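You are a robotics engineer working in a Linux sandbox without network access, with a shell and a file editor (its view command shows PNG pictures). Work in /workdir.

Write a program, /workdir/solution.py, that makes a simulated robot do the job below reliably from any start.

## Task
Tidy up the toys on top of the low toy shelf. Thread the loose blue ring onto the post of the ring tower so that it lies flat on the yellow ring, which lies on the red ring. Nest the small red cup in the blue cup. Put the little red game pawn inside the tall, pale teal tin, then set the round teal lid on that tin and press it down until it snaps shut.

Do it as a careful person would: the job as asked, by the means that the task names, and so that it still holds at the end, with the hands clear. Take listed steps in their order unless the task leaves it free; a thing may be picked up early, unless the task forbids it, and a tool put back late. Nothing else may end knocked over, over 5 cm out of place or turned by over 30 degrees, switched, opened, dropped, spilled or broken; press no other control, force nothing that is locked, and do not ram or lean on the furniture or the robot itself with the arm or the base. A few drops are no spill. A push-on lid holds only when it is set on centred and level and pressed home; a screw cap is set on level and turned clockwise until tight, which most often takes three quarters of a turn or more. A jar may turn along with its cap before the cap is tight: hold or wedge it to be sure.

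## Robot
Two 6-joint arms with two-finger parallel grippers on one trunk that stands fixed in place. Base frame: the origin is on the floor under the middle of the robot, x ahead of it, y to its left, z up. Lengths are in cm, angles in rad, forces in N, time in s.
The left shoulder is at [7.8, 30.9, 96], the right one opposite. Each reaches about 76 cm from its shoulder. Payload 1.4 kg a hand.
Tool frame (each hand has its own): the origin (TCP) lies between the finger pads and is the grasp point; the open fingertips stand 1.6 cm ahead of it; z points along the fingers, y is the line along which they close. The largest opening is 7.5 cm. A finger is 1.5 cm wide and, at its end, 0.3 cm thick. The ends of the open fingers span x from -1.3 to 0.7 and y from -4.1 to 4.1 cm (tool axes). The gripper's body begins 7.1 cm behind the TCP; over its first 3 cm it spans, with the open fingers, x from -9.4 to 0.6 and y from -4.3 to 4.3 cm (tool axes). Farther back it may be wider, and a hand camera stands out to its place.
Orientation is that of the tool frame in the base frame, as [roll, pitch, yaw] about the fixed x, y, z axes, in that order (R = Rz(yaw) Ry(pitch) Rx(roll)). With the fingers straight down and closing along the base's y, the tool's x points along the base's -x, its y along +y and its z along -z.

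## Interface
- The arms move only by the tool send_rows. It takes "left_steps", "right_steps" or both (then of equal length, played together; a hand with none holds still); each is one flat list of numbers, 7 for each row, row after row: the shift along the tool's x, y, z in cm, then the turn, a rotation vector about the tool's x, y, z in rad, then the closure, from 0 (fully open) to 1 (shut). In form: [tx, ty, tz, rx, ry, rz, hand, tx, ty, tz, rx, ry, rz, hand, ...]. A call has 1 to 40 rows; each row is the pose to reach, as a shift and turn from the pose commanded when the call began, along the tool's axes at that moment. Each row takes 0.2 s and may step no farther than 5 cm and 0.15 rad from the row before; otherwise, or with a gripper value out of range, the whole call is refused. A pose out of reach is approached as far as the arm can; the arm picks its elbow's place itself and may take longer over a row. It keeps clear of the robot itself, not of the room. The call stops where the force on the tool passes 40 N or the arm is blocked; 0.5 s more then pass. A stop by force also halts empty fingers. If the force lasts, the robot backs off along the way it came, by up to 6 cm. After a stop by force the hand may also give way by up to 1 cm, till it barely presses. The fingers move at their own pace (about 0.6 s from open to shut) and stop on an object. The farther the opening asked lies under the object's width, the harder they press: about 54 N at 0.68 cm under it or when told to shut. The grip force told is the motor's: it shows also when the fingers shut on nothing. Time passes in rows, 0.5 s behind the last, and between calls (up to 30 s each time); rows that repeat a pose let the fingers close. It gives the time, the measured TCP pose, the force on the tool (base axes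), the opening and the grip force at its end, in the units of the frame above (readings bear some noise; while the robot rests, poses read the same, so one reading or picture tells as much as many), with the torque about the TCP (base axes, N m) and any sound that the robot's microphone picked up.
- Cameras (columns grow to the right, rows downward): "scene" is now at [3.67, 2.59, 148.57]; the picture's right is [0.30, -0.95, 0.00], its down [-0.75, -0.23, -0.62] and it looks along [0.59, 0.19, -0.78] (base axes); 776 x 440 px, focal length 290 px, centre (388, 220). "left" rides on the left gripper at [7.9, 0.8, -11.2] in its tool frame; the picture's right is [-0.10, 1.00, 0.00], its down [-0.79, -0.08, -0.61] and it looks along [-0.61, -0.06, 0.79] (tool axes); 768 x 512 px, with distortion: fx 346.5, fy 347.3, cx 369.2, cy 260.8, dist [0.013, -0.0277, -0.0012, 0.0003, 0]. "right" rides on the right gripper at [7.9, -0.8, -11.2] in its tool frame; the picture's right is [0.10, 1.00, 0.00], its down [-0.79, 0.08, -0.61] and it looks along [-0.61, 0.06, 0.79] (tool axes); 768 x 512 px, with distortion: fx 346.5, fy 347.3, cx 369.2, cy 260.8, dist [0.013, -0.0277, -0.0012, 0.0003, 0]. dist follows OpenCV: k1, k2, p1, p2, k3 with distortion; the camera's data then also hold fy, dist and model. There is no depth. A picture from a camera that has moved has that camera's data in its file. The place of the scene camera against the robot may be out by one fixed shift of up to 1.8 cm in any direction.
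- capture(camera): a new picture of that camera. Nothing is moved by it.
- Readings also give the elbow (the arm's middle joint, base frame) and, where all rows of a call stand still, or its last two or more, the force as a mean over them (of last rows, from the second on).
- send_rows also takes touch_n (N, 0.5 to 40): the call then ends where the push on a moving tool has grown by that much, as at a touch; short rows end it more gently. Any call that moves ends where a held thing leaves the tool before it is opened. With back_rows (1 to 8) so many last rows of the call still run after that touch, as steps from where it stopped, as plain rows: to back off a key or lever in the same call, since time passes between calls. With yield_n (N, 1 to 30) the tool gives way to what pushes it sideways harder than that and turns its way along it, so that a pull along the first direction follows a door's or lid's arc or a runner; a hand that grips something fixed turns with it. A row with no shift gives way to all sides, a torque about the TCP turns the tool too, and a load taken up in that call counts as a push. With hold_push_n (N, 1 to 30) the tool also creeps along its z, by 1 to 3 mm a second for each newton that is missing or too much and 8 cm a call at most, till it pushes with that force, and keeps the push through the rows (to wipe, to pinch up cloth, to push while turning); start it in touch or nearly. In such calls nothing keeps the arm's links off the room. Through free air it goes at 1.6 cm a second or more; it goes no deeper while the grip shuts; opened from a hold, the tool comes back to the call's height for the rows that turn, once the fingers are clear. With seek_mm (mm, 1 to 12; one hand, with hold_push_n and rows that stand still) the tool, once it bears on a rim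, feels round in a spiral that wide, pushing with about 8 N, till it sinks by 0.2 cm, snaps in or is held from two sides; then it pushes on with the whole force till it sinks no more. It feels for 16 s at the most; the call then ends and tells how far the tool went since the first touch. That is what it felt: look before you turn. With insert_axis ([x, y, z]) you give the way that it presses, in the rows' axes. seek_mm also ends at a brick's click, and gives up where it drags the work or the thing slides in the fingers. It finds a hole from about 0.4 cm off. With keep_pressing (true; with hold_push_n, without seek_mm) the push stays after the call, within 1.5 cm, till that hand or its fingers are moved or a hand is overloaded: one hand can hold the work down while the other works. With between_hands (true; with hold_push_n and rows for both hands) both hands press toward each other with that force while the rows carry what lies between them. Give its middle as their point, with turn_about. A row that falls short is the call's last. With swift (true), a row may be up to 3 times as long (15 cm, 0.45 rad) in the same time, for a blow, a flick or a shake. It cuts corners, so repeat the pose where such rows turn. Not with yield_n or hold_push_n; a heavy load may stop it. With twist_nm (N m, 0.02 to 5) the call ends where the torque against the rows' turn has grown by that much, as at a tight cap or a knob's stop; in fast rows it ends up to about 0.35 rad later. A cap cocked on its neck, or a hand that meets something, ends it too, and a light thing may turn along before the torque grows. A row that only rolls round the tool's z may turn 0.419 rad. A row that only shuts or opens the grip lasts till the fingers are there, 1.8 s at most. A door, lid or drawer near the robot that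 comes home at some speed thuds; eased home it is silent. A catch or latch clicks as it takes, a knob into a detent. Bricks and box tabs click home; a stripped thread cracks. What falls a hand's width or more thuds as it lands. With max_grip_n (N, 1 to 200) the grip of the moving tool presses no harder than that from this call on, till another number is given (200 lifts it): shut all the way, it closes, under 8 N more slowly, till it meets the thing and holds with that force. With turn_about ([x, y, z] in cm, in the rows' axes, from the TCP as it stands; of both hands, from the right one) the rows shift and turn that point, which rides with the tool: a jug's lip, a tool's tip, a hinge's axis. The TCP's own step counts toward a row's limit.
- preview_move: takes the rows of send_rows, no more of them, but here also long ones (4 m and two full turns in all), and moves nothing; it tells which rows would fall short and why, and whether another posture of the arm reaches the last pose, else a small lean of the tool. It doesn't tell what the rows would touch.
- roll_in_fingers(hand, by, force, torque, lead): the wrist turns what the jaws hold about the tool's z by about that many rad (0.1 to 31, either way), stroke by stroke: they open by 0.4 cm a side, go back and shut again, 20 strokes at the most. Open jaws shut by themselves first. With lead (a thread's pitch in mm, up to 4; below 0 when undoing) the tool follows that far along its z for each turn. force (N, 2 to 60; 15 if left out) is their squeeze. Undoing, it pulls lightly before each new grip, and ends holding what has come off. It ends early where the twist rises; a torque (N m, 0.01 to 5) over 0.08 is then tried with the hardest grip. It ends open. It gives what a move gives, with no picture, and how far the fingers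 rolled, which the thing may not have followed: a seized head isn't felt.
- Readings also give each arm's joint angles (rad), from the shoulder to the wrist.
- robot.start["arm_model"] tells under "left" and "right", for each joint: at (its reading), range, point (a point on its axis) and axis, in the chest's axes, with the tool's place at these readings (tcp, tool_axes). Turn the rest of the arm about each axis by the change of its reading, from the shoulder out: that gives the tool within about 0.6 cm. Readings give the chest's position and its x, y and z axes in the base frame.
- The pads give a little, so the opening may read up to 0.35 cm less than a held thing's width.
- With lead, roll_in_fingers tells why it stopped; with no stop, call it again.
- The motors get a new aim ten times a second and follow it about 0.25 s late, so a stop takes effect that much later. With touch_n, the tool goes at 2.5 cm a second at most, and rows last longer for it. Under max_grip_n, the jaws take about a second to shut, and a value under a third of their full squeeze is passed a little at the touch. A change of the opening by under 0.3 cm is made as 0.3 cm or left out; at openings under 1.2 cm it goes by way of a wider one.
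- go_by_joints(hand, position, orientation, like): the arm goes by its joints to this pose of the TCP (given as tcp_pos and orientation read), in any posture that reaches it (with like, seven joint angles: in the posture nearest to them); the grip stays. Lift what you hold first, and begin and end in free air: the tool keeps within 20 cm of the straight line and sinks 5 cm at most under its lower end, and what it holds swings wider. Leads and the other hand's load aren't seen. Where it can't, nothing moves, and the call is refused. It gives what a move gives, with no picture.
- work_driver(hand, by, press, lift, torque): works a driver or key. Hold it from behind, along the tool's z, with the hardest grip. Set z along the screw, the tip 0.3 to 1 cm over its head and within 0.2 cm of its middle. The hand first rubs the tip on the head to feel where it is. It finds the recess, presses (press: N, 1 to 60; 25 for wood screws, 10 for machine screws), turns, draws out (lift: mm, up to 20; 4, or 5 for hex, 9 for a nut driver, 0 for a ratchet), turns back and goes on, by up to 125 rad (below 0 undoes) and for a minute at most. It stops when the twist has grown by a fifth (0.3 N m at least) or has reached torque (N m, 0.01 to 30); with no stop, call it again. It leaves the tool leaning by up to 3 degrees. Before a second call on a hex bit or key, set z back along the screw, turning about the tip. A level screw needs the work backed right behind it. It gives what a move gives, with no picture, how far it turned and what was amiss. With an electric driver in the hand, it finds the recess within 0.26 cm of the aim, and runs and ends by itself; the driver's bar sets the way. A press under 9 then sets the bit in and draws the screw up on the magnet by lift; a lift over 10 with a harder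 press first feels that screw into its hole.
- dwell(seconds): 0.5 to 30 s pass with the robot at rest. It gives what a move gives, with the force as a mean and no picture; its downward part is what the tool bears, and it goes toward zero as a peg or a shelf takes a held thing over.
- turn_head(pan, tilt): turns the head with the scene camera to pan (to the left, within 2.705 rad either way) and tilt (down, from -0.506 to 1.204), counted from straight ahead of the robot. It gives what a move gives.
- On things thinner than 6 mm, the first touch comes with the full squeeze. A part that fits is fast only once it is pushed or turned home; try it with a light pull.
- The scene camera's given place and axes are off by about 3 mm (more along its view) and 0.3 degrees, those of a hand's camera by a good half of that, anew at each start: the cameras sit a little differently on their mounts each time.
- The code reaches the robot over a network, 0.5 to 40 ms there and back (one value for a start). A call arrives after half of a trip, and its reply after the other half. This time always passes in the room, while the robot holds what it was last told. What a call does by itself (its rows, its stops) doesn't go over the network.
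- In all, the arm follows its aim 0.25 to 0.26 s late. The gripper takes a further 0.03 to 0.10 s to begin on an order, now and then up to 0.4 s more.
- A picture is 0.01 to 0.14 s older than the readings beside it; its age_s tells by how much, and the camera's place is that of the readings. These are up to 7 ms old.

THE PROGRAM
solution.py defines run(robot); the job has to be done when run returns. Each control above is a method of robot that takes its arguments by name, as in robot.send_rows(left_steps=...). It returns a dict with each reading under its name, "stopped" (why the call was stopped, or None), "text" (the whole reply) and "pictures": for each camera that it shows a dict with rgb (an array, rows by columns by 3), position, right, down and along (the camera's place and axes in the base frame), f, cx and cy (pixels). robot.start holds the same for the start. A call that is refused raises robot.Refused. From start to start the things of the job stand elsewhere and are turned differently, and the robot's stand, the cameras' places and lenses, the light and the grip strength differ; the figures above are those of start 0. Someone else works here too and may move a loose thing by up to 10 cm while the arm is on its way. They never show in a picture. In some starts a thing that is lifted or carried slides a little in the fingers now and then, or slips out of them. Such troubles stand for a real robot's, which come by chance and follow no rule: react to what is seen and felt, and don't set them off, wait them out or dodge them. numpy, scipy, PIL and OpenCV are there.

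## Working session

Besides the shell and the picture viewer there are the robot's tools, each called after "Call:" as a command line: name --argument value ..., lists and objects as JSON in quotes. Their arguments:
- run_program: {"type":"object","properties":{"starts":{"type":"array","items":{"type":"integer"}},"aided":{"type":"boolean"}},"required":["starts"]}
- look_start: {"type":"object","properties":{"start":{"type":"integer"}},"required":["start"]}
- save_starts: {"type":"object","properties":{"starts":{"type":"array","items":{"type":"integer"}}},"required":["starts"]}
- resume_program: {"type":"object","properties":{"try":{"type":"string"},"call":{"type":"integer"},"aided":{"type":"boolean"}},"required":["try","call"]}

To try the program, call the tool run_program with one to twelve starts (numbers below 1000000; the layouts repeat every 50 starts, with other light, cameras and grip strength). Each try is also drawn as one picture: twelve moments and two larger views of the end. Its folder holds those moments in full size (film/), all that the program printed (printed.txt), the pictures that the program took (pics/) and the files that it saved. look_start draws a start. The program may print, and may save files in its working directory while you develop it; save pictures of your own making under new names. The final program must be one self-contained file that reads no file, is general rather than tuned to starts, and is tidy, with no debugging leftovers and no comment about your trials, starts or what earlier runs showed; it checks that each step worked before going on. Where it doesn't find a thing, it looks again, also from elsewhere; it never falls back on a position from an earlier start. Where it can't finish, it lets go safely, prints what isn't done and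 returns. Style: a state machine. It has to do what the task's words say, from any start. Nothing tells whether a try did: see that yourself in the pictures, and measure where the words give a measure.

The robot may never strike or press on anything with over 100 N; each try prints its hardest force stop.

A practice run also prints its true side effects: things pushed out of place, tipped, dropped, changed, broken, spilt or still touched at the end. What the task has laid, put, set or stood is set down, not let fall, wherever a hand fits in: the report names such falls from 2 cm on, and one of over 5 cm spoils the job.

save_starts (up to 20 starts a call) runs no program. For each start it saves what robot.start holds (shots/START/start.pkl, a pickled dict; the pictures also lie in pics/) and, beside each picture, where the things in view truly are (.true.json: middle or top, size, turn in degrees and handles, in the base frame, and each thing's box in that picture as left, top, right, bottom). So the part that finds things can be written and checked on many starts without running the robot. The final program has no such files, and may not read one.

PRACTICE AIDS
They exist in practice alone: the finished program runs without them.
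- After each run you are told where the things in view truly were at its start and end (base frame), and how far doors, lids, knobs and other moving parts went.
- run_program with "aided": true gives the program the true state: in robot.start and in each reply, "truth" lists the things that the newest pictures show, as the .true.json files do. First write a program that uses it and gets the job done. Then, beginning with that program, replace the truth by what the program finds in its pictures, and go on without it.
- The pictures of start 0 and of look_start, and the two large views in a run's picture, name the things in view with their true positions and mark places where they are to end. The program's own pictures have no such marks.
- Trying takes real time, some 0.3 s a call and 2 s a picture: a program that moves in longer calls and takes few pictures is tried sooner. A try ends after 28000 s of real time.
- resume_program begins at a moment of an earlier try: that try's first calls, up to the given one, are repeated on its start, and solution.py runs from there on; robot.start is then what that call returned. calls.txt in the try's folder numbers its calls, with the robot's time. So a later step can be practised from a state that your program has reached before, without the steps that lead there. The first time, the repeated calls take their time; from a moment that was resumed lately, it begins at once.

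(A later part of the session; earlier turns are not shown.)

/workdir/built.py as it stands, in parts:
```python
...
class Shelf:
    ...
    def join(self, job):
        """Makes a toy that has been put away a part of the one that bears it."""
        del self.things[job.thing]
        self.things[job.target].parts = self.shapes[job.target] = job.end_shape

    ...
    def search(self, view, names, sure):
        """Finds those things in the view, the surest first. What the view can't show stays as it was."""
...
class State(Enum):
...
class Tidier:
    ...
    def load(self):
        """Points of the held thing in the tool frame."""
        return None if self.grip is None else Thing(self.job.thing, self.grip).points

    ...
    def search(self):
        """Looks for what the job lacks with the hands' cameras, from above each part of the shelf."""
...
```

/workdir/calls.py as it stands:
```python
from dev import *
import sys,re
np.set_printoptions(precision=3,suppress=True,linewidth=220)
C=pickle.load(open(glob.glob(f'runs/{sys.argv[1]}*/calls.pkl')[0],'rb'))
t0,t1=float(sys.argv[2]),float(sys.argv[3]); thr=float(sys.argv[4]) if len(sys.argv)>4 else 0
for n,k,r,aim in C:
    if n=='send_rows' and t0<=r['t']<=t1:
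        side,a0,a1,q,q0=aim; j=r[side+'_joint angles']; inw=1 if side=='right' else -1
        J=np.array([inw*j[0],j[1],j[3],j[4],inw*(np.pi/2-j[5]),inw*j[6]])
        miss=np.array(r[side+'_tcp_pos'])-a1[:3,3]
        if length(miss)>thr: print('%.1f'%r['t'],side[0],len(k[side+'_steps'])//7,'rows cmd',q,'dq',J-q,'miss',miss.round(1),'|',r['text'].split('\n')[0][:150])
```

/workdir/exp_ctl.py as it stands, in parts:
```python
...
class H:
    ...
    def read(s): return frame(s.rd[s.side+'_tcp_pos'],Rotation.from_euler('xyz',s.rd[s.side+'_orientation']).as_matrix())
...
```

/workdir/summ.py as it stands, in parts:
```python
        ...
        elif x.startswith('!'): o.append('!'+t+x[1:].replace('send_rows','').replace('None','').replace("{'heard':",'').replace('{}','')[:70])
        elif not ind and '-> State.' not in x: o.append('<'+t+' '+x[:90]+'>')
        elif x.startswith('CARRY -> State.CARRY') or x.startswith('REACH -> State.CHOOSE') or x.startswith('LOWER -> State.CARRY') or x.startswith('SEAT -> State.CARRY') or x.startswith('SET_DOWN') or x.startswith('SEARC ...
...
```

```bash
cd /workdir; sed -i 's/elif not ind and/elif x.startswith("END"): o.append("\\n      "+x)\n        elif not ind and/' summ.py; python summ.py 023; awk '$1+0>=175' runs/023_start0/log.txt | sed -n '/plan lid/,$p' | cut -c1-220 | head -90
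```

```text
023_start0 done 3 looks 68 [ring l38] [red l58] !105.0  stopped in row 8 (left hand): the held thing left the tool; the comm <105.7 CARRY -> the left arm was stopped: stopped in row 8 (left hand): the held thing left the t> [red r38] [pawn r26] [lid r50] !258.0  stopped in row 1 (right hand): the arm was blocked; the commanded po !261.0  stopped in row 6 (right hand): the arm was blocked; the commanded po <261.8 PRESS -> the right arm was stopped: stopped in row 6 (right hand): the arm was blocked; th> !264.9  stopped in row 2 (right hand): the arm was blocked; the commanded po <265.7 RELEASE -> the right arm was stopped: stopped in row 2 (right hand): the arm was blocked; > <353.2 SEARCH -> not to be found: tin> <431.6 SEARCH -> not to be found: tin> <510.9 SEARCH -> not to be found: tin> 
      END ring at [62.8 17.  75.2  0. ] | red cup at [54.2 -8.9 70.9  1. ] | pawn unseen | lid unseen 
023_start9 done 4 looks 49 [ring l34] [red l46] [pawn r26] [lid r50] !224.0  stopped in row 6 (right hand): the arm was blocked; the commanded po 
      END ring at [57.8 26.9 75.2  0. ] | red cup at [48.9  2.  70.9  0. ] | pawn 3.0 z0.4 t0 | lid unseen 
023_start10 done 4 looks 52 [ring l34] ~47.2REACH [ring l42] [red l58] [pawn r26] [lid r50] !239.8  stopped in row 6 (right hand): the arm was blocked; the commanded po 
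      END ring at [62.6 22.  75.2  0. ] | red cup at [60.1  5.6 70.9  0. ] | pawn 2.2 z0.4 t0 | lid unseen 
023_start14 done 4 looks 50 [ring l38] ~46.0REACH [ring l42] [red r58] [pawn r26] [lid r50] !213.6    'snap'} <213.6 SEAT -> the tin does not show where it should be> 
      END ring at [62.8 17.1 75.2  0. ] | red cup at [ 53.2 -17.4  70.9   0. ] | pawn unseen | lid unseen 
023_start15 done 4 looks 47 [ring l34] ~42.9REACH [ring l38] [red l58] [pawn r22] [lid r30] !222.6    'snap'} 
      END ring at [51.  17.1 75.2  0. ] | red cup at [36.1  1.4 70.9  0. ] | pawn 2.3 z0.4 t0 | lid unseen 
023_start19 done 4 looks 45 [ring l34] [red l54] [pawn r26] [lid r50] !228.1    'snap'} 
      END ring at [62.1 27.  75.2  0. ] | red cup at [51.4  8.6 70.9  0. ] | pawn 3.1 z0.4 t0 | lid unseen 
023_start23 done 4 looks 74 [ring l38] [red l54] [pawn r22] ~141.0REACH [pawn r26] [lid r54] ~197.0REACH ~197.0INSPE [lid r62] <205.2 REACH -> the lid does not show where it should be> [lid r54] ~229.0REACH ~229.0INSPE [lid r62] <237.0 REACH -> the lid does not show where it should be> [lid r54] ~260.6REACH ~260.6INSPE [lid r62] <268.8 REACH -> the lid does not show where it should be> [lid r54] !318.4  stopped in row 6 (right hand): the arm was blocked; the commanded po 
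      END ring at [63.2 22.1 75.2  0. ] | red cup at [58.6  3.2 71.1  0. ] | pawn unseen | lid unseen 
023_start25 done 4 looks 45 [ring l34] [red l26] [pawn r22] [lid r50] !211.9    'snap'} 
      END ring at [57.9 24.  75.2  0. ] | red cup at [50.8  3.7 70.9  0. ] | pawn 2.5 z0.4 t0 | lid unseen 
023_start29 done 4 looks 48 [ring l34] [red l58] [pawn r26] [lid r46] !227.5    'snap'} 
      END ring at [60.6 22.  75.2  0. ] | red cup at [45.8 -4.5 70.9  0. ] | pawn 2.9 z0.4 t0 | lid unseen 
023_start32 done 4 looks 53 [ring l34] [red l50] [pawn r22] [lid r38] !224.0  stopped in row 6 (right hand): the arm was blocked; the commanded po ~226.5PRESS !242.5  stopped in row 6 (right hand): the arm was blocked; the commanded po ~244.9PRESS !256.3  stopped in row 6 (right hand): the arm was blocked; the commanded po ~258.7PRESS !267.3    'snap'} 
      END ring at [56.7 22.  75.2  0. ] | red cup at [46.  -3.4 70.9  0. ] | pawn 2.2 z0.4 t0 | lid unseen 
023_start35 done 4 looks 49 [ring l34] [red l58] ~97.9REACH [red l54] [pawn r34] [lid r50] !232.2  stopped in row 6 (right hand): the arm was blocked; the commanded po 
      END ring at [57.9 14.6 75.2  0. ] | red cup at [ 57.8 -14.5  71.2   0. ] | pawn 3.1 z0.4 t0 | lid unseen 
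023_start39 done 4 looks 58 [ring l34] !54.2  stopped in row 9 (left hand): the held thing left the tool; the comm <54.9 CARRY -> the left arm was stopped: stopped in row 9 (left hand): the held thing left the t> [ring l34] [red l54] [pawn r26] ~169.6REACH [pawn r26] [lid r50] !263.9    'snap'} 
      END ring at [ 62.6  27.   75.2 180. ] | red cup at [54.9  1.9 70.9  0. ] | pawn 2.8 z0.4 t0 | lid unseen 
 216.3   plan lid right tilt 50 head 3 merit 5.7
 217.5     fingers (4.859999999999999,) 4.89 0.0
 223.1     swing right [ 63.44 -27.67  87.  ] miss [ 0.02 -0.23 -0.52] w 4.89
 223.1   look 43 right d [0.07 0.04 0.12] [-0.  -0.2 -0.1] tin:132/172 lid:17/18
 223.1        rel [ -3.   -14.52   0.03] lean [-0.2  0.1] T0  grip [10.74  0.58 13.76] true [ -3.  -14.5   0.    0. ]
 224.8     swing right [ 63.56 -27.62  78.98] miss [ 0.05 -0.22 -0.47] w 4.89
 224.8   look 44 right d [-0.02  0.06 -0.03] [-0.2 -0.1 -0. ] tin:72/90 lid:85/91
 224.8        rel [ -2.89 -14.47   0.03] lean [-0.2  0.1] T0  grip [4.55 0.48 8.47] true [ -3.  -14.5   0.    0. ]
 226.8     slide miss [-0.   -0.3  -0.46] [-0.2  0.5 -0.2] F [-3.7, -0.8, 1.8] w 4.89
 226.8   look 45 right d [-0.03 -0.    0.01] [0.1 0.2 0.1] tin:73/80 lid:91/116
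 226.8        rel [ -2.91 -14.5    0.04] lean [-0.2  0.1] T0  grip [2.57 0.31 4.69] true [ -3.  -14.5   0.    0. ]
 228.5     slide miss [ 0.21 -0.16  0.01] [-0.2  0.1 -0.1] F [-8.9, -1.1, 3.5] w 4.89
 228.5   look 46 right d [-0.    0.01  0.03] [ 0.  0. -0.] tin:45/52 lid:89/128
 228.5        rel [ -2.9  -14.53   0.02] lean [-0.  0.] T0  grip [2.01 0.13 2.24] true [ -3.  -14.5   0.    0. ]
 228.5 REACH -> State.GRASP
 230.5     fingers (0, 45) 2.4 42.7
 232.6     slide miss [-0.24  0.13 -0.28] [-0.1  0.8  0.3] F [4.1, -0.9, -1.8] w 2.4
 232.6   look 47 right d [ 0.01 -0.05 -0.03] [ 0.1  0.2 -0.1] tin:70/91
 232.6        rel [ -4.39 -14.62   3.46] lean [ 0.6 -0.2] T1  grip [2.01 0.03 2.23] true [ -4.5 -14.7   3.4   1. ]
 232.6 GRASP -> State.CARRY
 235.2     swing right [ 65.06 -27.3   88.5 ] miss [-0.12 -0.25 -0.46] w 2.4
 235.2   look 48 right d [-0.03  0.04 -0.01] [ 0.1 -0.2 -0. ] tin:141/164
 235.2        rel [ -4.5  -14.67  15.17] lean [-1.1 -1.2] T2  grip [2.19 0.09 2.57] true [ -4.6 -14.6  15.    1. ]
 238.2     swing right [ 66.47 -13.49  92.67] miss [-0.06 -0.24 -0.93] w 2.4
 238.2   look 49 right d [-0.11 -0.16 -0.19] [-0.2 -0.   0.1] tin:72/84 tower:32/37
 238.2        rel [-3.27 -1.14 19.14] lean [-1.1 -1. ] T1  grip [2.19 0.07 2.6 ] true [-3.2 -1.1 19.   1. ]
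 242.2     swing right [ 69.59 -12.79  88.93] miss [ 0.17 -0.17 -0.48] w 2.4
 242.2   look 50 right d [-0.39 -0.06 -0.18] [ 0.2  0.  -0.3] tin:72/79
 242.2        rel [-0.94 -0.42 15.41] lean [-2.1 -1.3] T2  grip [2.18 0.06 2.6 ] true [-0.9 -0.4 15.1  1. ]
 242.2 CARRY -> State.SEAT
 242.2   stance merit 2.4 head 15 height 12.8
 245.3     slide miss [-1.87 -0.78 -1.95] [-0.7  1.8 -0.2] F [-3.3, -1.1, 4.4] w 2.4
 245.3   look 51 right d [-0.03  0.03 -0.02] [ 0.  0. -0.] tin:10/22 tower:1/3
 245.3        rel [-2.08 -0.7  13.63] lean [1.5 0.8] T2  grip [2.17 0.04 2.6 ] true [-2.4 -0.9 12.6  3. ]
 247.7     slide miss [-1.37 -0.7   0.1 ] [ 0.  -0.9 -0.4] F [-3.7, -0.6, 5.7] w 2.4
 250.4     slide miss [-0.01 -0.16 -0.07] [ 0.7 -3.  -0.2] F [4.3, 1.5, 5.8] w 2.4
 253.5     slide miss [-2.09 -0.75 -2.68] [-0.9  2.2 -0. ] F [4.5, 0.7, 0.2] w 2.4
 253.5   look 52 right d [-0.29  0.   -0.06] [-0.1  0.1  0.7] tin:8/23 tower:25/28
 253.5        rel [-2.57 -0.79 12.83] lean [5.1 1.7] T5  grip [2.23 0.07 2.58] true [-2.9 -1.  12.4  6. ]
 257.3     slide miss [1.32 0.42 9.49] [  2.8 -10.2  -0.1] F [-6.9, -2.3, 24.9] w 2.4
 257.3 SEAT -> State.PRESS
 257.3     @ set along -0.15 across -0.17 z 12.8 tilt 0 target [ 70.  -12.2  70.    1. ] 
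 258.0    ! send_rows stopped in row 1 (right hand): the arm was blocked; the commanded pose is now the measured one {}
 258.8     push (6,) [ 71.92 -12.02 102.02] F [-1.3, 0.7, 5.5] 
 261.0    ! send_rows stopped in row 6 (right hand): the arm was blocked; the commanded pose is now the measured one {}
 261.8     push (2,) [ 71.79 -11.87 109.58] F [0.7, -0.6, -3.2] 
 261.8 PRESS -> the right arm was stopped: stopped in row 6 (right hand): the arm was blocked; the commanded pose is now the measured one
 263.3 RECOVER -> State.RELEASE
 264.9    ! send_rows stopped in row 2 (right hand): the arm was blocked; the commanded pose is now the measured one {}
 265.7     fingers (4.859999999999999,) 4.89 0.1
 265.7 RELEASE -> the right arm was stopped: stopped in row 2 (right hand): the arm was blocked; the commanded pose is now the measured one
 269.9     slide miss [-0.37  0.   -6.64] [-2.4  8.1 -0. ] F [10.3, 2.6, -0.4] w 4.89
 269.9 RECOVER -> State.SURVEY
 280.9     swing right [ 20.94 -41.8  104.05] miss [-0.1  -0.03 -0.06] w 4.89
 281.9   head plant[59.3, 51.6] tin[70.8, -12.4] tower[64.5, 17.1] blue cup[55.3, -9.1]
 283.3   head plant[59.3, 51.6] tower[64.5, 17.1] blue cup[55.3, -9.1] tin[71.2, -12.5]
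 285.0   head plant[59.3, 51.6] tower[64.5, 17.1] blue cup[55.3, -9.1] lid[71.3, -12.4]
 285.0 SURVEY -> State.CHOOSE
 285.0 CHOOSE -> State.SEARCH
 291.4     swing right [53.18 -5.83 89.83] miss [-0.04 -0.02 -0.2 ] w 4.89
 291.4   look 53 right d [0.73 0.06 0.46] [ 0.1 -0.1 -0.4] tower:130/141 blue cup:11/16 lid:47/90
 297.9     swing right [ 21.7  -41.63 104.64] miss [ 0.02  0.06 -0.05] w 4.89
 301.1     swing left [ 24.89  26.39 104.29] miss [ 0.05  0.04 -0.02] w 6.12
 305.0     swing left [56.44 19.64 89.73] miss [-0.18 -0.06 -0.27] w 6.12
 305.0   look 54 left d [0.12 0.12 0.41] [-0.1 -0.  -0. ] tower:180/202 blue cup:37/50 lid:33/67
 309.4     swing left [ 24.75  26.32 104.68] miss [-0.24 -0.11 -0.04] w 6.12
 312.5     swing left [ 22.    40.47 104.71] miss [-0.02 -0.22 -0.  ] w 6.12
 317.4     swing right [ 52.12 -20.6   89.85] miss [ 0.07  0.07 -0.18] w 4.89
 317.4   look 55 right d [ 0.06 -0.03 -0.26] [0.  0.  0.1] tower:130/142 blue cup:76/88 lid:29/63
 322.7     swing right [ 21.6  -41.66 104.31] miss [-0.13  0.06 -0.1 ] w 4.89
 326.0     swing left [ 24.88  26.23 104.56] miss [-0.07 -0.17 -0.17] w 6.12
 335.8     swing left [58.3  23.49 89.92] miss [-0.31 -0.4  -0.27] w 6.12
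 338.1     swing left [58.93 24.6  89.89] miss [-0.09 -0.25 -0.12] w 6.12
 338.1   look 56 left d [ 0.07 -0.06  0.02] [-0. -0. -0.] tower:8/19
 345.9     swing left [ 24.79  26.16 104.65] miss [-0.17 -0.09 -0.07] w 6.12
 349.1     swing left [ 21.99  40.53 104.71] miss [-0.02 -0.18 -0.  ] w 6.12
 353.2     swing right [ 51.77 -34.83  89.74] miss [-0.03  0.09 -0.29] w 4.89
 353.2   look 57 right d [-0.07  0.05  0.03] [0.1 0.  0.1] blue cup:34/37 lid:35/78
 353.2 SEARCH -> not to be found: tin
 355.0 RECOVER -> State.SURVEY
 359.1     swing right [ 21.6  -41.64 104.28] miss [-0.05  0.02 -0.16] w 4.89
 360.4   head plant[59.3, 51.6] tower[63.9, 17.0] blue cup[55.3, -9.0] lid[70.9, -12.3]
 361.7   head plant[59.3, 51.6] tower[63.9, 17.0] blue cup[55.3, -9.0] lid[70.9, -12.3]
 363.2   head plant[59.3, 51.6] tower[63.9, 17.0] blue cup[55.3, -9.0] lid[70.9, -12.3]
 363.2 SURVEY -> State.CHOOSE
 363.2 CHOOSE -> State.SEARCH
 369.5     swing right [53.1  -5.75 89.78] miss [-0.12  0.06 -0.25] w 4.89
 369.5   look 58 right d [ 0.   -0.02  0.18] [-0.1  0.  -0.1] tower:124/136 blue cup:24/37 lid:44/88
 376.1     swing right [ 21.68 -41.58 104.58] miss [ 0.03  0.06 -0.02] w 4.89
 379.3     swing left [ 24.88  26.3  104.66] miss [-0.07 -0.08 -0.07] w 6.12
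```

```bash
cd /workdir; python calls.py 023_start0 230 272 | cut -c1-230; python - <<'EOF'
import pickle,numpy as np
np.set_printoptions(precision=3,suppress=True,linewidth=200)
C=pickle.load(open('/workdir/runs/023_start0/calls.pkl','rb'))
for n,k,r,aim in C:
    if 238<r['t']<270 and 'right_tcp_pos' in r: print(n,r['t'],r['right_tcp_pos'],r['right_joint angles'],r['right_elbow'],r['right_ft_force'])
EOF
```

```text
230.5 r 2 rows cmd [ 0.05   1.152  1.318 -0.106  0.022 -0.036] dq [-0.008 -0.005 -0.009  0.012  0.003 -0.006] miss [ 0.3 -0.4  0.4] | t: 230.5
232.6 r 8 rows cmd [ 0.052  0.985  1.43  -0.054  0.018 -0.035] dq [-0.008  0.029 -0.018  0.005  0.007 -0.009] miss [-0.1 -0.4 -1.1] | t: 232.6
235.2 r 10 rows cmd [ 0.044  0.773  1.279  0.309  0.025 -0.044] dq [-0.004  0.023  0.011 -0.009  0.    -0.   ] miss [-0.3 -0.2 -1.5] | t: 235.2
238.2 r 12 rows cmd [ 0.265  0.954  0.843  0.589  0.018 -0.049] dq [-0.007 -0.003  0.003 -0.001  0.002 -0.002] miss [ 0.1 -0.4  0. ] | t: 238.2
242.2 r 17 rows cmd [ 0.263  1.203  0.528  0.656  0.022 -0.044] dq [-0.005  0.001 -0.017 -0.002 -0.002 -0.007] miss [ 0.4 -0.4  0.6] | t: 242.2
245.3 r 12 rows cmd [ 0.269  1.339  0.353  0.842  0.001 -0.056] dq [-0.007 -0.009 -0.069 -0.013  0.001 -0.   ] miss [1.7 0.  3.2] | t: 245.3
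247.7 r 9 rows cmd [ 0.261  1.324  0.367  0.833  0.013 -0.056] dq [-0.003 -0.012 -0.098 -0.016 -0.007 -0.   ] miss [2.1 0.3 4.5] | t: 247.7
250.4 r 11 rows cmd [ 0.265  1.396  0.367  0.774  0.015 -0.056] dq [-0.005 -0.045 -0.032 -0.099 -0.006 -0.   ] miss [3.3 0.5 5.3] | t: 250.4
253.5 r 13 rows cmd [ 0.266  1.304  0.367  0.847  0.013 -0.054] dq [-0.006  0.026 -0.062 -0.028 -0.005 -0.007] miss [ 1.5 -0.1  0.9] | t: 253.5
257.3 r 16 rows cmd [ 0.264  1.408  0.367  0.706 -0.004 -0.044] dq [-0.002 -0.106 -0.191 -0.01  -0.001 -0.001] miss [ 4.   0.9 14.5] | t: 257.3
258.0 r 6 rows cmd [ 0.262  1.319  0.274  0.714 -0.004 -0.044] dq [-0.002 -0.043 -0.136  0.002  0.002  0.004] miss [1.5 0.4 8.3] | t: 258.0
261.0 r 6 rows cmd [ 0.262  1.2    0.254  0.642 -0.    -0.04 ] dq [ 0.    -0.088 -0.111 -0.035 -0.     0.007] miss [ 0.   0.  11.4] | t: 261.0
264.9 r 2 rows cmd [ 0.262  1.023  0.322  0.517 -0.001 -0.033] dq [ 0.003  0.066 -0.097  0.057  0.009  0.005] miss [ 0.1  0.5 -1.4] | t: 264.9
269.9 r 11 rows cmd [ 0.27   1.086  0.367  0.577  0.006 -0.029] dq [-0.001  0.033  0.013  0.018  0.001 -0.002] miss [-0.2 -0.1 -3. ] | t: 269.9Traceback (most recent call last):
  File "<stdin>", line 5, in <module>
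KeyError: 't'
```

View /workdir/runs/023_start0/film.png

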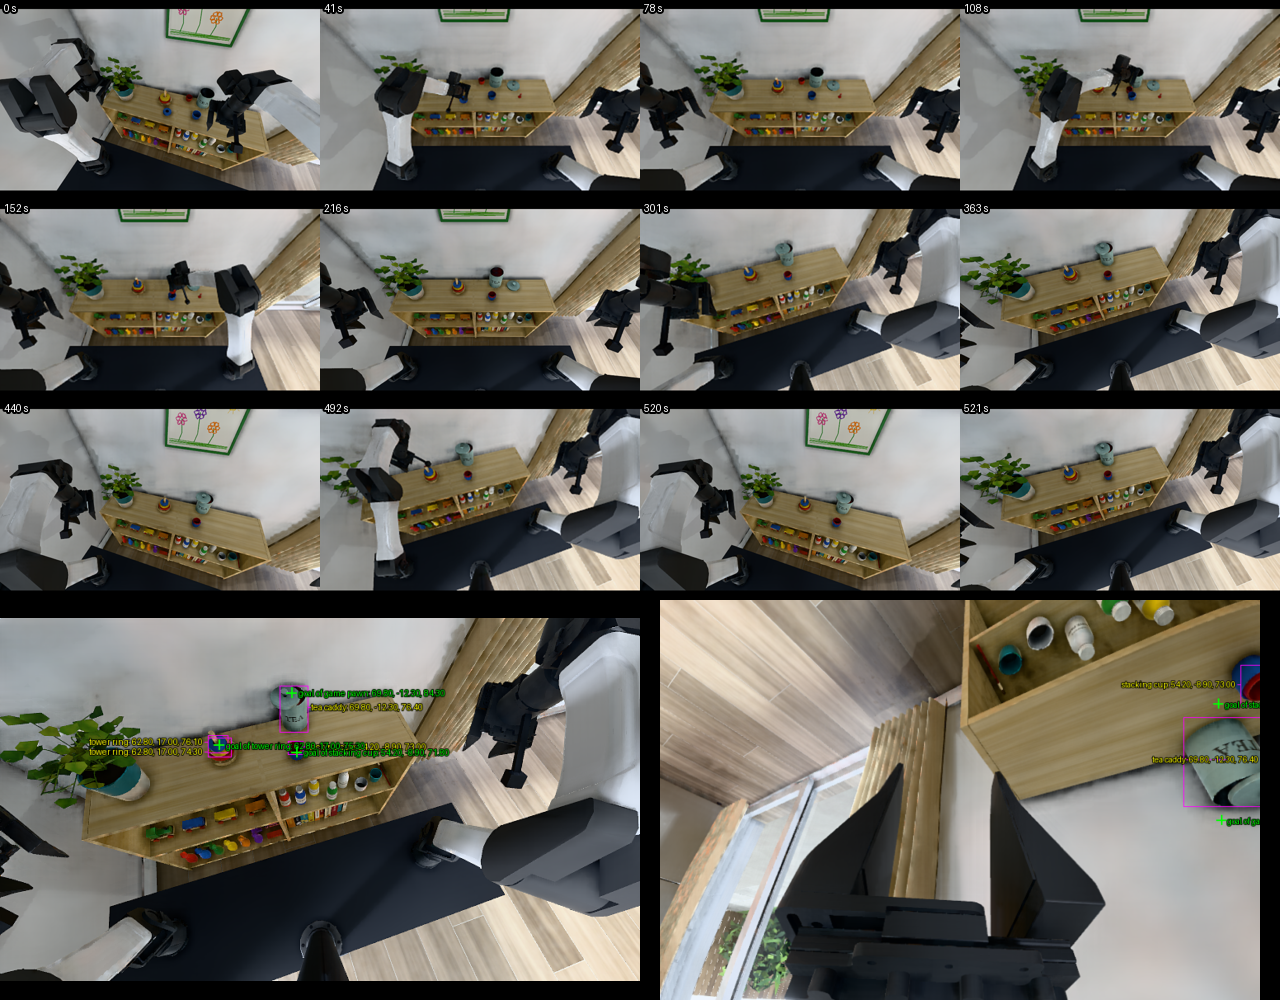

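```bash
cd /workdir; sed -n '/plan lid/,$p' runs/023_start23/log.txt | cut -c1-200 | head -28; echo ...; sed -n '/plan lid/,$p' runs/023_start14/log.txt | cut -c1-200 | sed -n '/GRASP ->/,$p' | head -30
```

```text
 184.3   plan lid right tilt 54 head 7 merit 4.8
 185.6     fingers (4.859999999999999,) 4.88 0.1
 191.3     swing right [ 63.44 -22.89  87.13] miss [-0.05 -0.08 -0.33] w 4.88
 191.3   look 39 right d [-0.08  0.07  0.16] [0.2 0.1 0. ] tin:125/159 lid:3/4
 191.3        rel [ -3.04 -13.97  -0.  ] lean [-0.2  0. ] T0  grip [11.53  0.16 13.46] true [ -3. -14.   0.   0.]
 193.1     swing right [ 63.39 -22.7   79.14] miss [-0.03  0.04 -0.19] w 4.88
 193.1   look 40 right d [ 0.02 -0.03  0.01] [ 0.1 -0.1 -0. ] tin:75/88 lid:79/86
 193.1        rel [ -2.98 -13.96   0.01] lean [-0.2  0. ] T0  grip [5.08 0.09 8.54] true [ -3. -14.   0.   0.]
 195.2     slide miss [-0.17 -0.08 -0.29] [ 0.1  0.3 -0. ] F [-4.5, -1.1, 2.9] w 4.88
 195.2   look 41 right d [-0.02  0.01 -0.07] [-0.   0.2  0. ] tin:65/74 lid:93/130
 195.2        rel [ -3.04 -13.98   0.03] lean [-0.3 -0. ] T0  grip [2.78 0.01 4.66] true [ -3. -14.   0.   0.]
 197.0     slide miss [-0.14 -0.03 -0.2 ] [0.1 0.4 0. ] F [-6.5, -1.1, 2.7] w 4.88
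 197.0   look 42 right d [0.02 0.01 0.11] [-0. -0. -0.] tin:66/72 lid:25/26
 197.0        rel [ 0.19 -0.01 11.83] lean [-0.4 -1.4] T1 L grip [-10.59  13.46  -0.77] true [ -3. -14.   0.   0.]
 197.0 REACH -> State.CHOOSE
 197.0 CHOOSE -> State.INSPECT
 197.0   look 43 right d [ 0.   -0.01  0.  ] [-0. -0.  0.] tin:67/71 lid:24/25
 197.0        rel [ 0.18 -0.06 11.86] lean [-0.8 -1.4] T2 L grip [-10.61  13.45  -0.79] true [ -3. -14.   0.   0.]
 197.0 INSPECT -> State.PLAN
 197.0 PLAN -> State.REACH
 197.0   plan lid right tilt 62 head 19 merit 3.1
 198.2     fingers (4.859999999999999,) 4.88 0.0
 200.4     swing right [ 66.46 -22.32  87.34] miss [-0.08 -0.06 -0.04] w 4.88
 200.4   look 44 right d [-0.02 -0.02 -0.18] [ 0.  -0.1 -0.1] tin:115/138 lid:16/74
 200.4        rel [ 0.19  0.01 11.86] lean [-0.8 -1.4] T2 L grip [ 0.88 13.51  7.79] true [ -3. -14.   0.   0.]
 202.7     swing right [66.44 -9.76 90.82] miss [ 0.01 -0.04  0.36] w 4.88
 202.7   look 45 right d [-0.07 -0.06  0.03] [-0. -0. -0.] tower:11/13 tin:99/107 lid:32/81
 202.7        rel [ 0.37  0.09 11.5 ] lean [-2.2 -1.1] T2 L grip [6.2  0.17 8.36] true [ -3. -14.   0.   0.]
...
 202.0 GRASP -> State.CARRY
 204.6     swing right [ 64.41 -27.66  88.6 ] miss [-0.26 -0.05 -0.32] w 2.41
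 204.6   look 44 right d [-0.   -0.01 -0.05] [0.1 0.  0. ] tin:116/154
 204.6        rel [ -4.42 -12.87  15.6 ] lean [1.4 0.2] T1  grip [ 1.88 -0.01  2.34] true [ -4.4 -12.9  15.4   2. ]
 207.4     swing right [ 65.51 -15.78  92.78] miss [-0.24 -0.1  -0.76] w 2.41
 207.4   look 45 right d [-0.03 -0.15  0.16] [-0.2 -0.2 -0. ] tower:25/31 tin:98/116
 207.4        rel [-3.39 -1.15 19.99] lean [1.2 0.4] T1  grip [ 1.87 -0.01  2.35] true [-3.3 -1.1 19.7  2. ]
 208.9     swing right [ 68.61 -15.27  89.05] miss [-0.09 -0.18 -0.64] w 2.41
 208.9   look 46 right d [0.01 0.05 0.02] [-0.   0.1 -0. ] tin:87/99
 208.9        rel [-0.2  -0.36 16.12] lean [0.6 0.3] T1  grip [ 1.88 -0.04  2.36] true [-0.2 -0.3 15.9  1. ]
 208.9 CARRY -> State.SEAT
 208.9   stance merit 3.8 head 14 height 12.8
 210.1     slide miss [-0.11 -0.11 -0.09] [-0.   0.2  0.1] F [0.0, -0.8, 1.5] w 2.41
 210.1   look 47 right d [ 0.   -0.01  0.02] [0. 0. 0.] tin:81/93
 210.1        rel [-0.1  -0.13 15.52] lean [ 0.2 -0. ] T0  grip [ 1.87 -0.05  2.37] true [-0.1 -0.1 15.3  1. ]
 211.9     slide miss [0.13 0.02 0.18] [ 0.1 -0.6  0.2] F [-6.6, -2.9, 2.2] w 2.41
 213.6    ! send_rows None {'heard': 'snap'}
 213.6     slide miss [-1.03 -0.35 -2.06] [-0.9  3.2 -0.2] F [-0.1, -1.0, -3.4] w 2.41
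 213.6   look 48 right d [ 0.07 -0.15 -0.03] [-0. -0.  0.] tin:10/70
 213.6        rel [-1.2  -0.42 13.51] lean [2.6 0.8] T3  grip [ 1.88 -0.07  2.36] true [ 0.4  0.1 12.9  0. ]
 213.6 SEAT -> the tin does not show where it should be
 215.5 RECOVER -> State.RELEASE
 216.6     fingers (4.859999999999999,) 4.9 0.0
 218.1     slide miss [-0.17 -0.01 -0.37] [0.  0.2 0.1] F [1.4, 0.2, -2.7] w 4.9
 220.1     slide miss [-0.08 -0.08 -0.1 ] [-0.1 -0.1 -0.1] F [6.4, 0.6, -0.4] w 4.9
 220.1   look 49 right d [ 0.43  0.15 -0.07] [-0.1 -0.   0.5] tower:33/40 lid:63/71
 220.1        rel [-1.35 -0.37 12.85] lean [-0.6  0.2] T1 L grip [ 5.52 -0.    7.65] true [ 0.   0.  12.8  0. ]
 220.1 RELEASE -> State.CHECK
 220.1 CHECK -> State.SURVEY
 226.2     swing right [ 22.26 -40.02 104.04] miss [-0.08  0.03  0.02] w 4.9
```

```bash
cd /workdir; sed -n '/plan lid/,$p' runs/023_start32/log.txt | cut -c1-200 | sed -n '/CARRY ->/,$p' | grep -v "push (1[159]\|push (23" | head -70; grep -h "@ set" runs/023*/log.txt
```

```text
 200.5 CARRY -> State.SEAT
 200.5   stance merit 3.8 head 24 height 12.8
 201.7     slide miss [-0.08 -0.18 -0.41] [-0.3  0.5 -0.3] F [5.8, 1.9, -0.8] w 2.42
 201.7   look 42 right d [-0.03  0.05 -0.11] [-0.1  0.   0. ] tin:70/76 tower:162/188
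 201.7        rel [-0.15 -0.08 15.07] lean [0.6 0.3] T1  grip [1.91 0.06 3.2 ] true [-0.1 -0.1 14.9  1. ]
 203.5     slide miss [0.13 0.06 0.27] [ 0.1 -0.2 -0.1] F [1.6, 1.1, 3.4] w 2.42
 205.2     slide miss [-0.23 -0.1  -0.59] [-0.4  0.8 -0.1] F [-0.7, 0.3, -2.1] w 2.42
 205.2   look 43 right d [-0.    0.03  0.  ] [ 0.  0. -0.] tin:71/74 tower:163/189
 205.2        rel [-0.31 -0.12 15.  ] lean [0.9 0.4] T1  grip [1.91 0.06 3.2 ] true [-0.2 -0.1 14.8  1. ]
 207.0     slide miss [0.2  0.11 0.37] [ 0.3 -0.6 -0.1] F [-1.6, -2.3, 4.3] w 2.42
 208.6     slide miss [-0.39 -0.23 -0.63] [-0.1  0.6  0. ] F [4.2, 2.0, -2.0] w 2.42
 208.6   look 44 right d [0.04 0.05 0.04] [-0.  -0.   0.1] tin:70/75 tower:159/186
 208.6        rel [-0.22 -0.04 15.  ] lean [0.9 0.3] T1  grip [1.91 0.07 3.21] true [-0.1  0.  14.8  1. ]
 210.4     slide miss [-0.1   0.12  0.21] [ 0.4 -0.7  0.3] F [0.3, -0.6, 2.2] w 2.42
 211.9     slide miss [-0.47 -0.2  -0.82] [-0.2  0.4  0. ] F [-0.2, -0.4, -3.2] w 2.42
 211.9   look 45 right d [ 0.14 -0.02 -0.08] [-0.1  0.1  0.1] tin:70/74 tower:158/185
 211.9        rel [-0.07 -0.18 14.72] lean [0.3 0.2] T0  grip [1.91 0.07 3.19] true [-0.1 -0.1 14.6  1. ]
 213.7     slide miss [ 0.21 -0.01  0.14] [ 0.5 -1.4  0.1] F [1.8, 1.4, 4.1] w 2.42
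 213.7 SEAT -> State.PRESS
 213.7     @ set along 0.18 across -0.08 z 12.8 tilt 0 target [57.4 -6.2 70.   0. ] 
 215.4     push (6,) [58.11 -6.34 86.34] F [-1.6, -0.4, 5.9] 
 224.0    ! send_rows stopped in row 6 (right hand): the arm was blocked; the commanded pose is now the measured one {}
 224.8     push (27,) [58.93 -6.   86.34] F [6.4, 2.8, 0.5] 
 226.5     push (2,) [58.97 -6.02 86.32] F [-1.4, -0.8, 1.6] 
 226.5 PRESS -> State.SEAT
 228.2     slide miss [-0.45 -0.29 -0.9 ] [-0.4  0.8  0.1] F [0.0, -0.1, -2.1] w 2.42
 228.2   look 46 right d [-0.01 -0.01  0.07] [ 0.1 -0.  -0.1] tin:67/69 tower:157/183
 228.2        rel [-0.75 -0.45 14.86] lean [4.6 1.8] T5  grip [1.98 0.08 3.01] true [-0.7 -0.4 14.3  6. ]
 230.0     slide miss [-0.09 -0.15  0.22] [ 0.4 -0.5  0.1] F [5.1, 2.7, 0.1] w 2.42
 231.5     slide miss [-0.48 -0.21 -0.88] [-0.3  0.7  0.1] F [-0.2, -0.4, -2.7] w 2.42
 231.5   look 47 right d [-0.02 -0.06 -0.02] [ 0.1  0.1 -0. ] tin:70/75 tower:158/186
 231.5        rel [-0.57 -0.31 14.7 ] lean [0.7 0.2] T1  grip [1.98 0.07 3.01] true [-0.5 -0.3 14.5  1. ]
 233.3     slide miss [ 0.06 -0.03  0.13] [ 0.3 -0.7  0.1] F [-0.7, -0.9, 3.1] w 2.42
 233.3 SEAT -> State.PRESS
 233.3     @ set along 0.31 across -0.03 z 12.8 tilt 0 target [57.5 -6.1 70.   0. ] 
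 235.1     push (6,) [58.39 -6.44 86.25] F [-4.3, -2.0, 6.9] 
 242.5    ! send_rows stopped in row 6 (right hand): the arm was blocked; the commanded pose is now the measured one {}
 244.9     push (2,) [59.33 -5.86 86.26] F [-0.6, -0.1, 1.5] 
 244.9 PRESS -> State.SEAT
 246.8     slide miss [-0.46 -0.07 -0.94] [-0.3  0.6  0.2] F [-1.1, -0.4, -3.0] w 2.42
 246.8   look 48 right d [-0.04 -0.03 -0.  ] [-0.1  0.  -0.1] tin:69/72 tower:160/187
 246.8        rel [-0.89 -0.31 14.7 ] lean [6.8 3.1] T7  grip [2.16 0.06 2.79] true [-0.8 -0.2 13.8  8. ]
 248.9     slide miss [ 0.01 -0.05  0.15] [ 0.2 -0.8 -0.3] F [5.6, 1.5, 0.3] w 2.42
 248.9 SEAT -> State.PRESS
 248.9     @ set along -0.26 across -0.10 z 12.8 tilt 0 target [57.6 -6.  70.   0. ] 
 250.6     push (6,) [57.78 -6.5  86.04] F [0.3, -1.1, 5.4] 
 256.3    ! send_rows stopped in row 6 (right hand): the arm was blocked; the commanded pose is now the measured one {}
 258.7     push (2,) [58.57 -6.26 86.2 ] F [1.5, 0.7, 2.3] 
 258.7 PRESS -> State.SEAT
 260.4     slide miss [-0.31 -0.2  -0.8 ] [-0.2  0.4 -0.1] F [0.5, -0.1, -1.9] w 2.42
 260.4   look 49 right d [-0.2   0.11  0.05] [-0. -0. -0.] tin:72/76 tower:167/195
 260.4        rel [-1.08 -0.25 15.02] lean [4.9 1.7] T5  grip [2.27 0.06 2.4 ] true [-0.9 -0.2 14.2  7. ]
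 262.5     slide miss [0.1  0.24 0.37] [ 0.7 -1.3  0.1] F [-0.7, -1.2, 3.3] w 2.42
 264.0     slide miss [-0.56 -0.11 -0.95] [-0.1  0.5  0.2] F [-0.5, 0.5, -3.1] w 2.42
 264.0   look 50 right d [ 0.16 -0.08  0.  ] [-0.1 -0.  -0. ] tin:78/82 tower:152/178
 264.0        rel [-0.18 -0.27 14.66] lean [0.4 0.2] T0  grip [2.28 0.04 2.39] true [-0.1 -0.2 14.3  2. ]
 265.8     slide miss [ 0.14 -0.07  0.32] [ 0.3 -1.1  0.2] F [-0.3, -0.1, 3.6] w 2.42
 267.3    ! send_rows None {'heard': 'snap'}
 267.3     slide miss [-1.25 -0.58 -2.16] [-1.3  2.5  0.2] F [0.9, 0.0, -4.9] w 2.42
 267.3   look 51 right d [ 0.11 -0.15 -0.03] [0.  0.  0.1] tin:13/63 tower:164/190
 267.3        rel [-1.29 -0.82 13.38] lean [2.3 1.2] T3  grip [2.29 0.03 2.38] true [ 0.4  0.2 12.8  0. ]
 269.7     slide miss [-0.32 -0.08 -0.14] [ 0.3 -0.5  0.1] F [0.4, -1.1, 4.2] w 2.42
 269.7 SEAT -> State.PRESS
 269.7     @ set along 0.00 across 0.00 z 12.8 tilt 0 target [57.4 -5.9 70.   0. ] snap
 271.4     push (6,) [57.88 -6.47 85.97] F [0.2, -0.4, 7.7] snap
 274.9     push (2,) [58.09 -6.49 86.12] F [1.2, 0.7, 2.2] snap
 274.9 PRESS -> State.RELEASE
 276.0     fingers (4.859999999999999,) 4.84 0.1
 277.5     slide miss [-0.48 -0.14 -0.52] [-0.1  0.1  0. ] F [1.3, 0.5, -2.8] w 4.84
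 279.4     slide miss [-0.29 -0.15 -0.26] [ 0.  -0.2  0. ] F [4.4, 1.5, -1.9] w 4.84
 257.3     @ set along -0.15 across -0.17 z 12.8 tilt 0 target [ 70.  -12.2  70.    1. ] 
 234.1     @ set along 0.00 across 0.00 z 12.9 tilt 0 target [68.6 -8.  70.   0. ] 
 217.4     @ set along 0.00 across 0.00 z 12.9 tilt 0 target [55.5 -9.4 70.   0. ] 
 224.7     @ set along 0.00 across 0.00 z 12.9 tilt 0 target [68.5 -2.8 70.   0. ] 
 312.7     @ set along 0.09 across -0.03 z 12.9 tilt 1 target [69.2 -7.9 70.   0. ] 
 208.5     @ set along 0.09 across -0.04 z 12.9 tilt 1 target [65.7 -3.7 70.   0. ] 
 224.0     @ set along -0.09 across 0.03 z 12.8 tilt 0 target [67.  -7.8 70.   0. ] 
 213.7     @ set along 0.18 across -0.08 z 12.8 tilt 0 target [57.4 -6.2 70.   0. ] 
 233.3     @ set along 0.31 across -0.03 z 12.8 tilt 0 target [57.5 -6.1 70.   0. ] 
 248.9     @ set along -0.26 across -0.10 z 12.8 tilt 0 target [57.6 -6.  70.   0. ] 
 269.7     @ set along 0.00 across 0.00 z 12.8 tilt 0 target [57.4 -5.9 70.   0. ] snap
 226.4     @ set along 0.13 across 0.06 z 12.9 tilt 0 target [68.  -8.7 70.   0. ] 
 260.5     @ set along 0.09 across -0.04 z 12.9 tilt 0 target [67.1 -4.  70.   0. ] 
 218.3     @ set along 0.00 across 0.00 z 12.9 tilt 0 target [63.2 -3.2 70.   0. ] 
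```

```bash
cd /workdir; for f in runs/01[4-9]*/log.txt runs/023*/log.txt; do python - $f <<'EOF'
import sys,re
L=open(sys.argv[1]).read().split('\n'); o=[]; on=False; last=None
for i,l in enumerate(L):
    if 'CARRY -> State.SEAT' in l: on=True
    if not on: continue
    m=re.search(r'slide miss \[(.*?)\].*F \[(.*?)\]',l)
    if m: last=[float(x) for x in m.group(1).split()]
    if '@ set' in l: o.append('SET(%s | est %.2f)'%(' '.join(l.split()[4:7:2]),(last[0]**2+last[1]**2)**.5))
    m=re.search(r'push \((\d+),\).*F \[(.*?)\]',l)
    if m: o.append('%s:%s'%(m.group(1),m.group(2).split(',')[2].strip()))
    if "'heard': 'snap'" in l: o.append('SNAP'+('b' if 'blocked' in l else ''))
    elif 'blocked' in l and '!' in l: o.append('b')
    if 'RELEASE ->' in l: break
if o: print(sys.argv[1][5:-8],' '.join(o))
EOF
done
```

```text
017_start0 SNAP SET(0.00 0.00 | est 0.71) 6:5.3 11:10.3 2:2.2
017_start10 SET(-0.09 0.03 | est 0.08) 6:5.7 SNAP 11:11.6 2:2.5
017_start17 SET(-0.03 -0.10 | est 0.08) SNAP 6:7.6 11:12.1 2:4.2
017_start19 SET(0.00 0.00 | est 0.53) 6:4.6 11:10.7 2:1.4 SNAP
017_start35 SET(0.18 -0.22 | est 0.38) 6:7.0 11:9.6 b 15:1.0 2:0.4 SET(0.10 -0.01 | est 0.23) 6:6.3 11:12.0 SNAPb 15:-0.4 2:1.7
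017_start9 SET(0.00 0.00 | est 0.07) 6:6.0 11:10.9 SNAPb 15:0.7 2:2.5
019_start0 SNAP SET(0.00 0.00 | est 0.55) 6:4.9 11:13.7 2:11.2
019_start19 SET(0.00 0.00 | est 0.07) 6:5.7 SNAP 11:11.9 2:1.8
023_start0 SET(-0.15 -0.17 | est 1.39) b 6:5.5 b 2:-3.2 b
023_start10 SET(0.00 0.00 | est 0.03) 6:5.4 11:10.4 SNAPb 15:0.4 2:1.6
023_start14 SNAP
023_start15 SET(0.00 0.00 | est 0.04) 6:4.7 11:10.9 SNAP 15:12.8 2:3.1
023_start19 SET(0.00 0.00 | est 0.04) 6:6.3 SNAP 11:10.8 2:2.3
023_start23 SET(0.09 -0.03 | est 0.06) 6:5.9 11:10.6 SNAPb 15:0.6 2:1.8
023_start25 SET(0.09 -0.04 | est 0.09) 6:3.9 SNAP 11:11.3 2:1.4
023_start29 SET(-0.09 0.03 | est 0.05) 6:6.6 SNAP 11:13.5 2:2.8
023_start32 SET(0.18 -0.08 | est 0.21) 6:5.9 11:12.4 15:14.3 19:19.8 23:23.8 b 27:0.5 2:1.6 SET(0.31 -0.03 | est 0.07) 6:6.9 11:11.5 15:16.2 19:18.8 b 23:-0.2 2:1.5 SET(-0.26 -0.10 | est 0.05) 6:5.4 11:11.8 15:14.9 b 19:-0.9 2:2.3 SNAP SET(0.00 0.00 | est 0.33) 6:7.7 11:10.7 2:2.2
023_start35 SET(0.13 0.06 | est 0.06) 6:5.7 11:12.5 SNAPb 15:0.8 2:1.9
023_start39 SET(0.09 -0.04 | est 0.29) 6:7.8 SNAP 11:11.8 2:2.9
023_start9 SET(0.00 0.00 | est 0.23) 6:5.8 11:10.8 SNAPb 15:0.3 2:2.1
```

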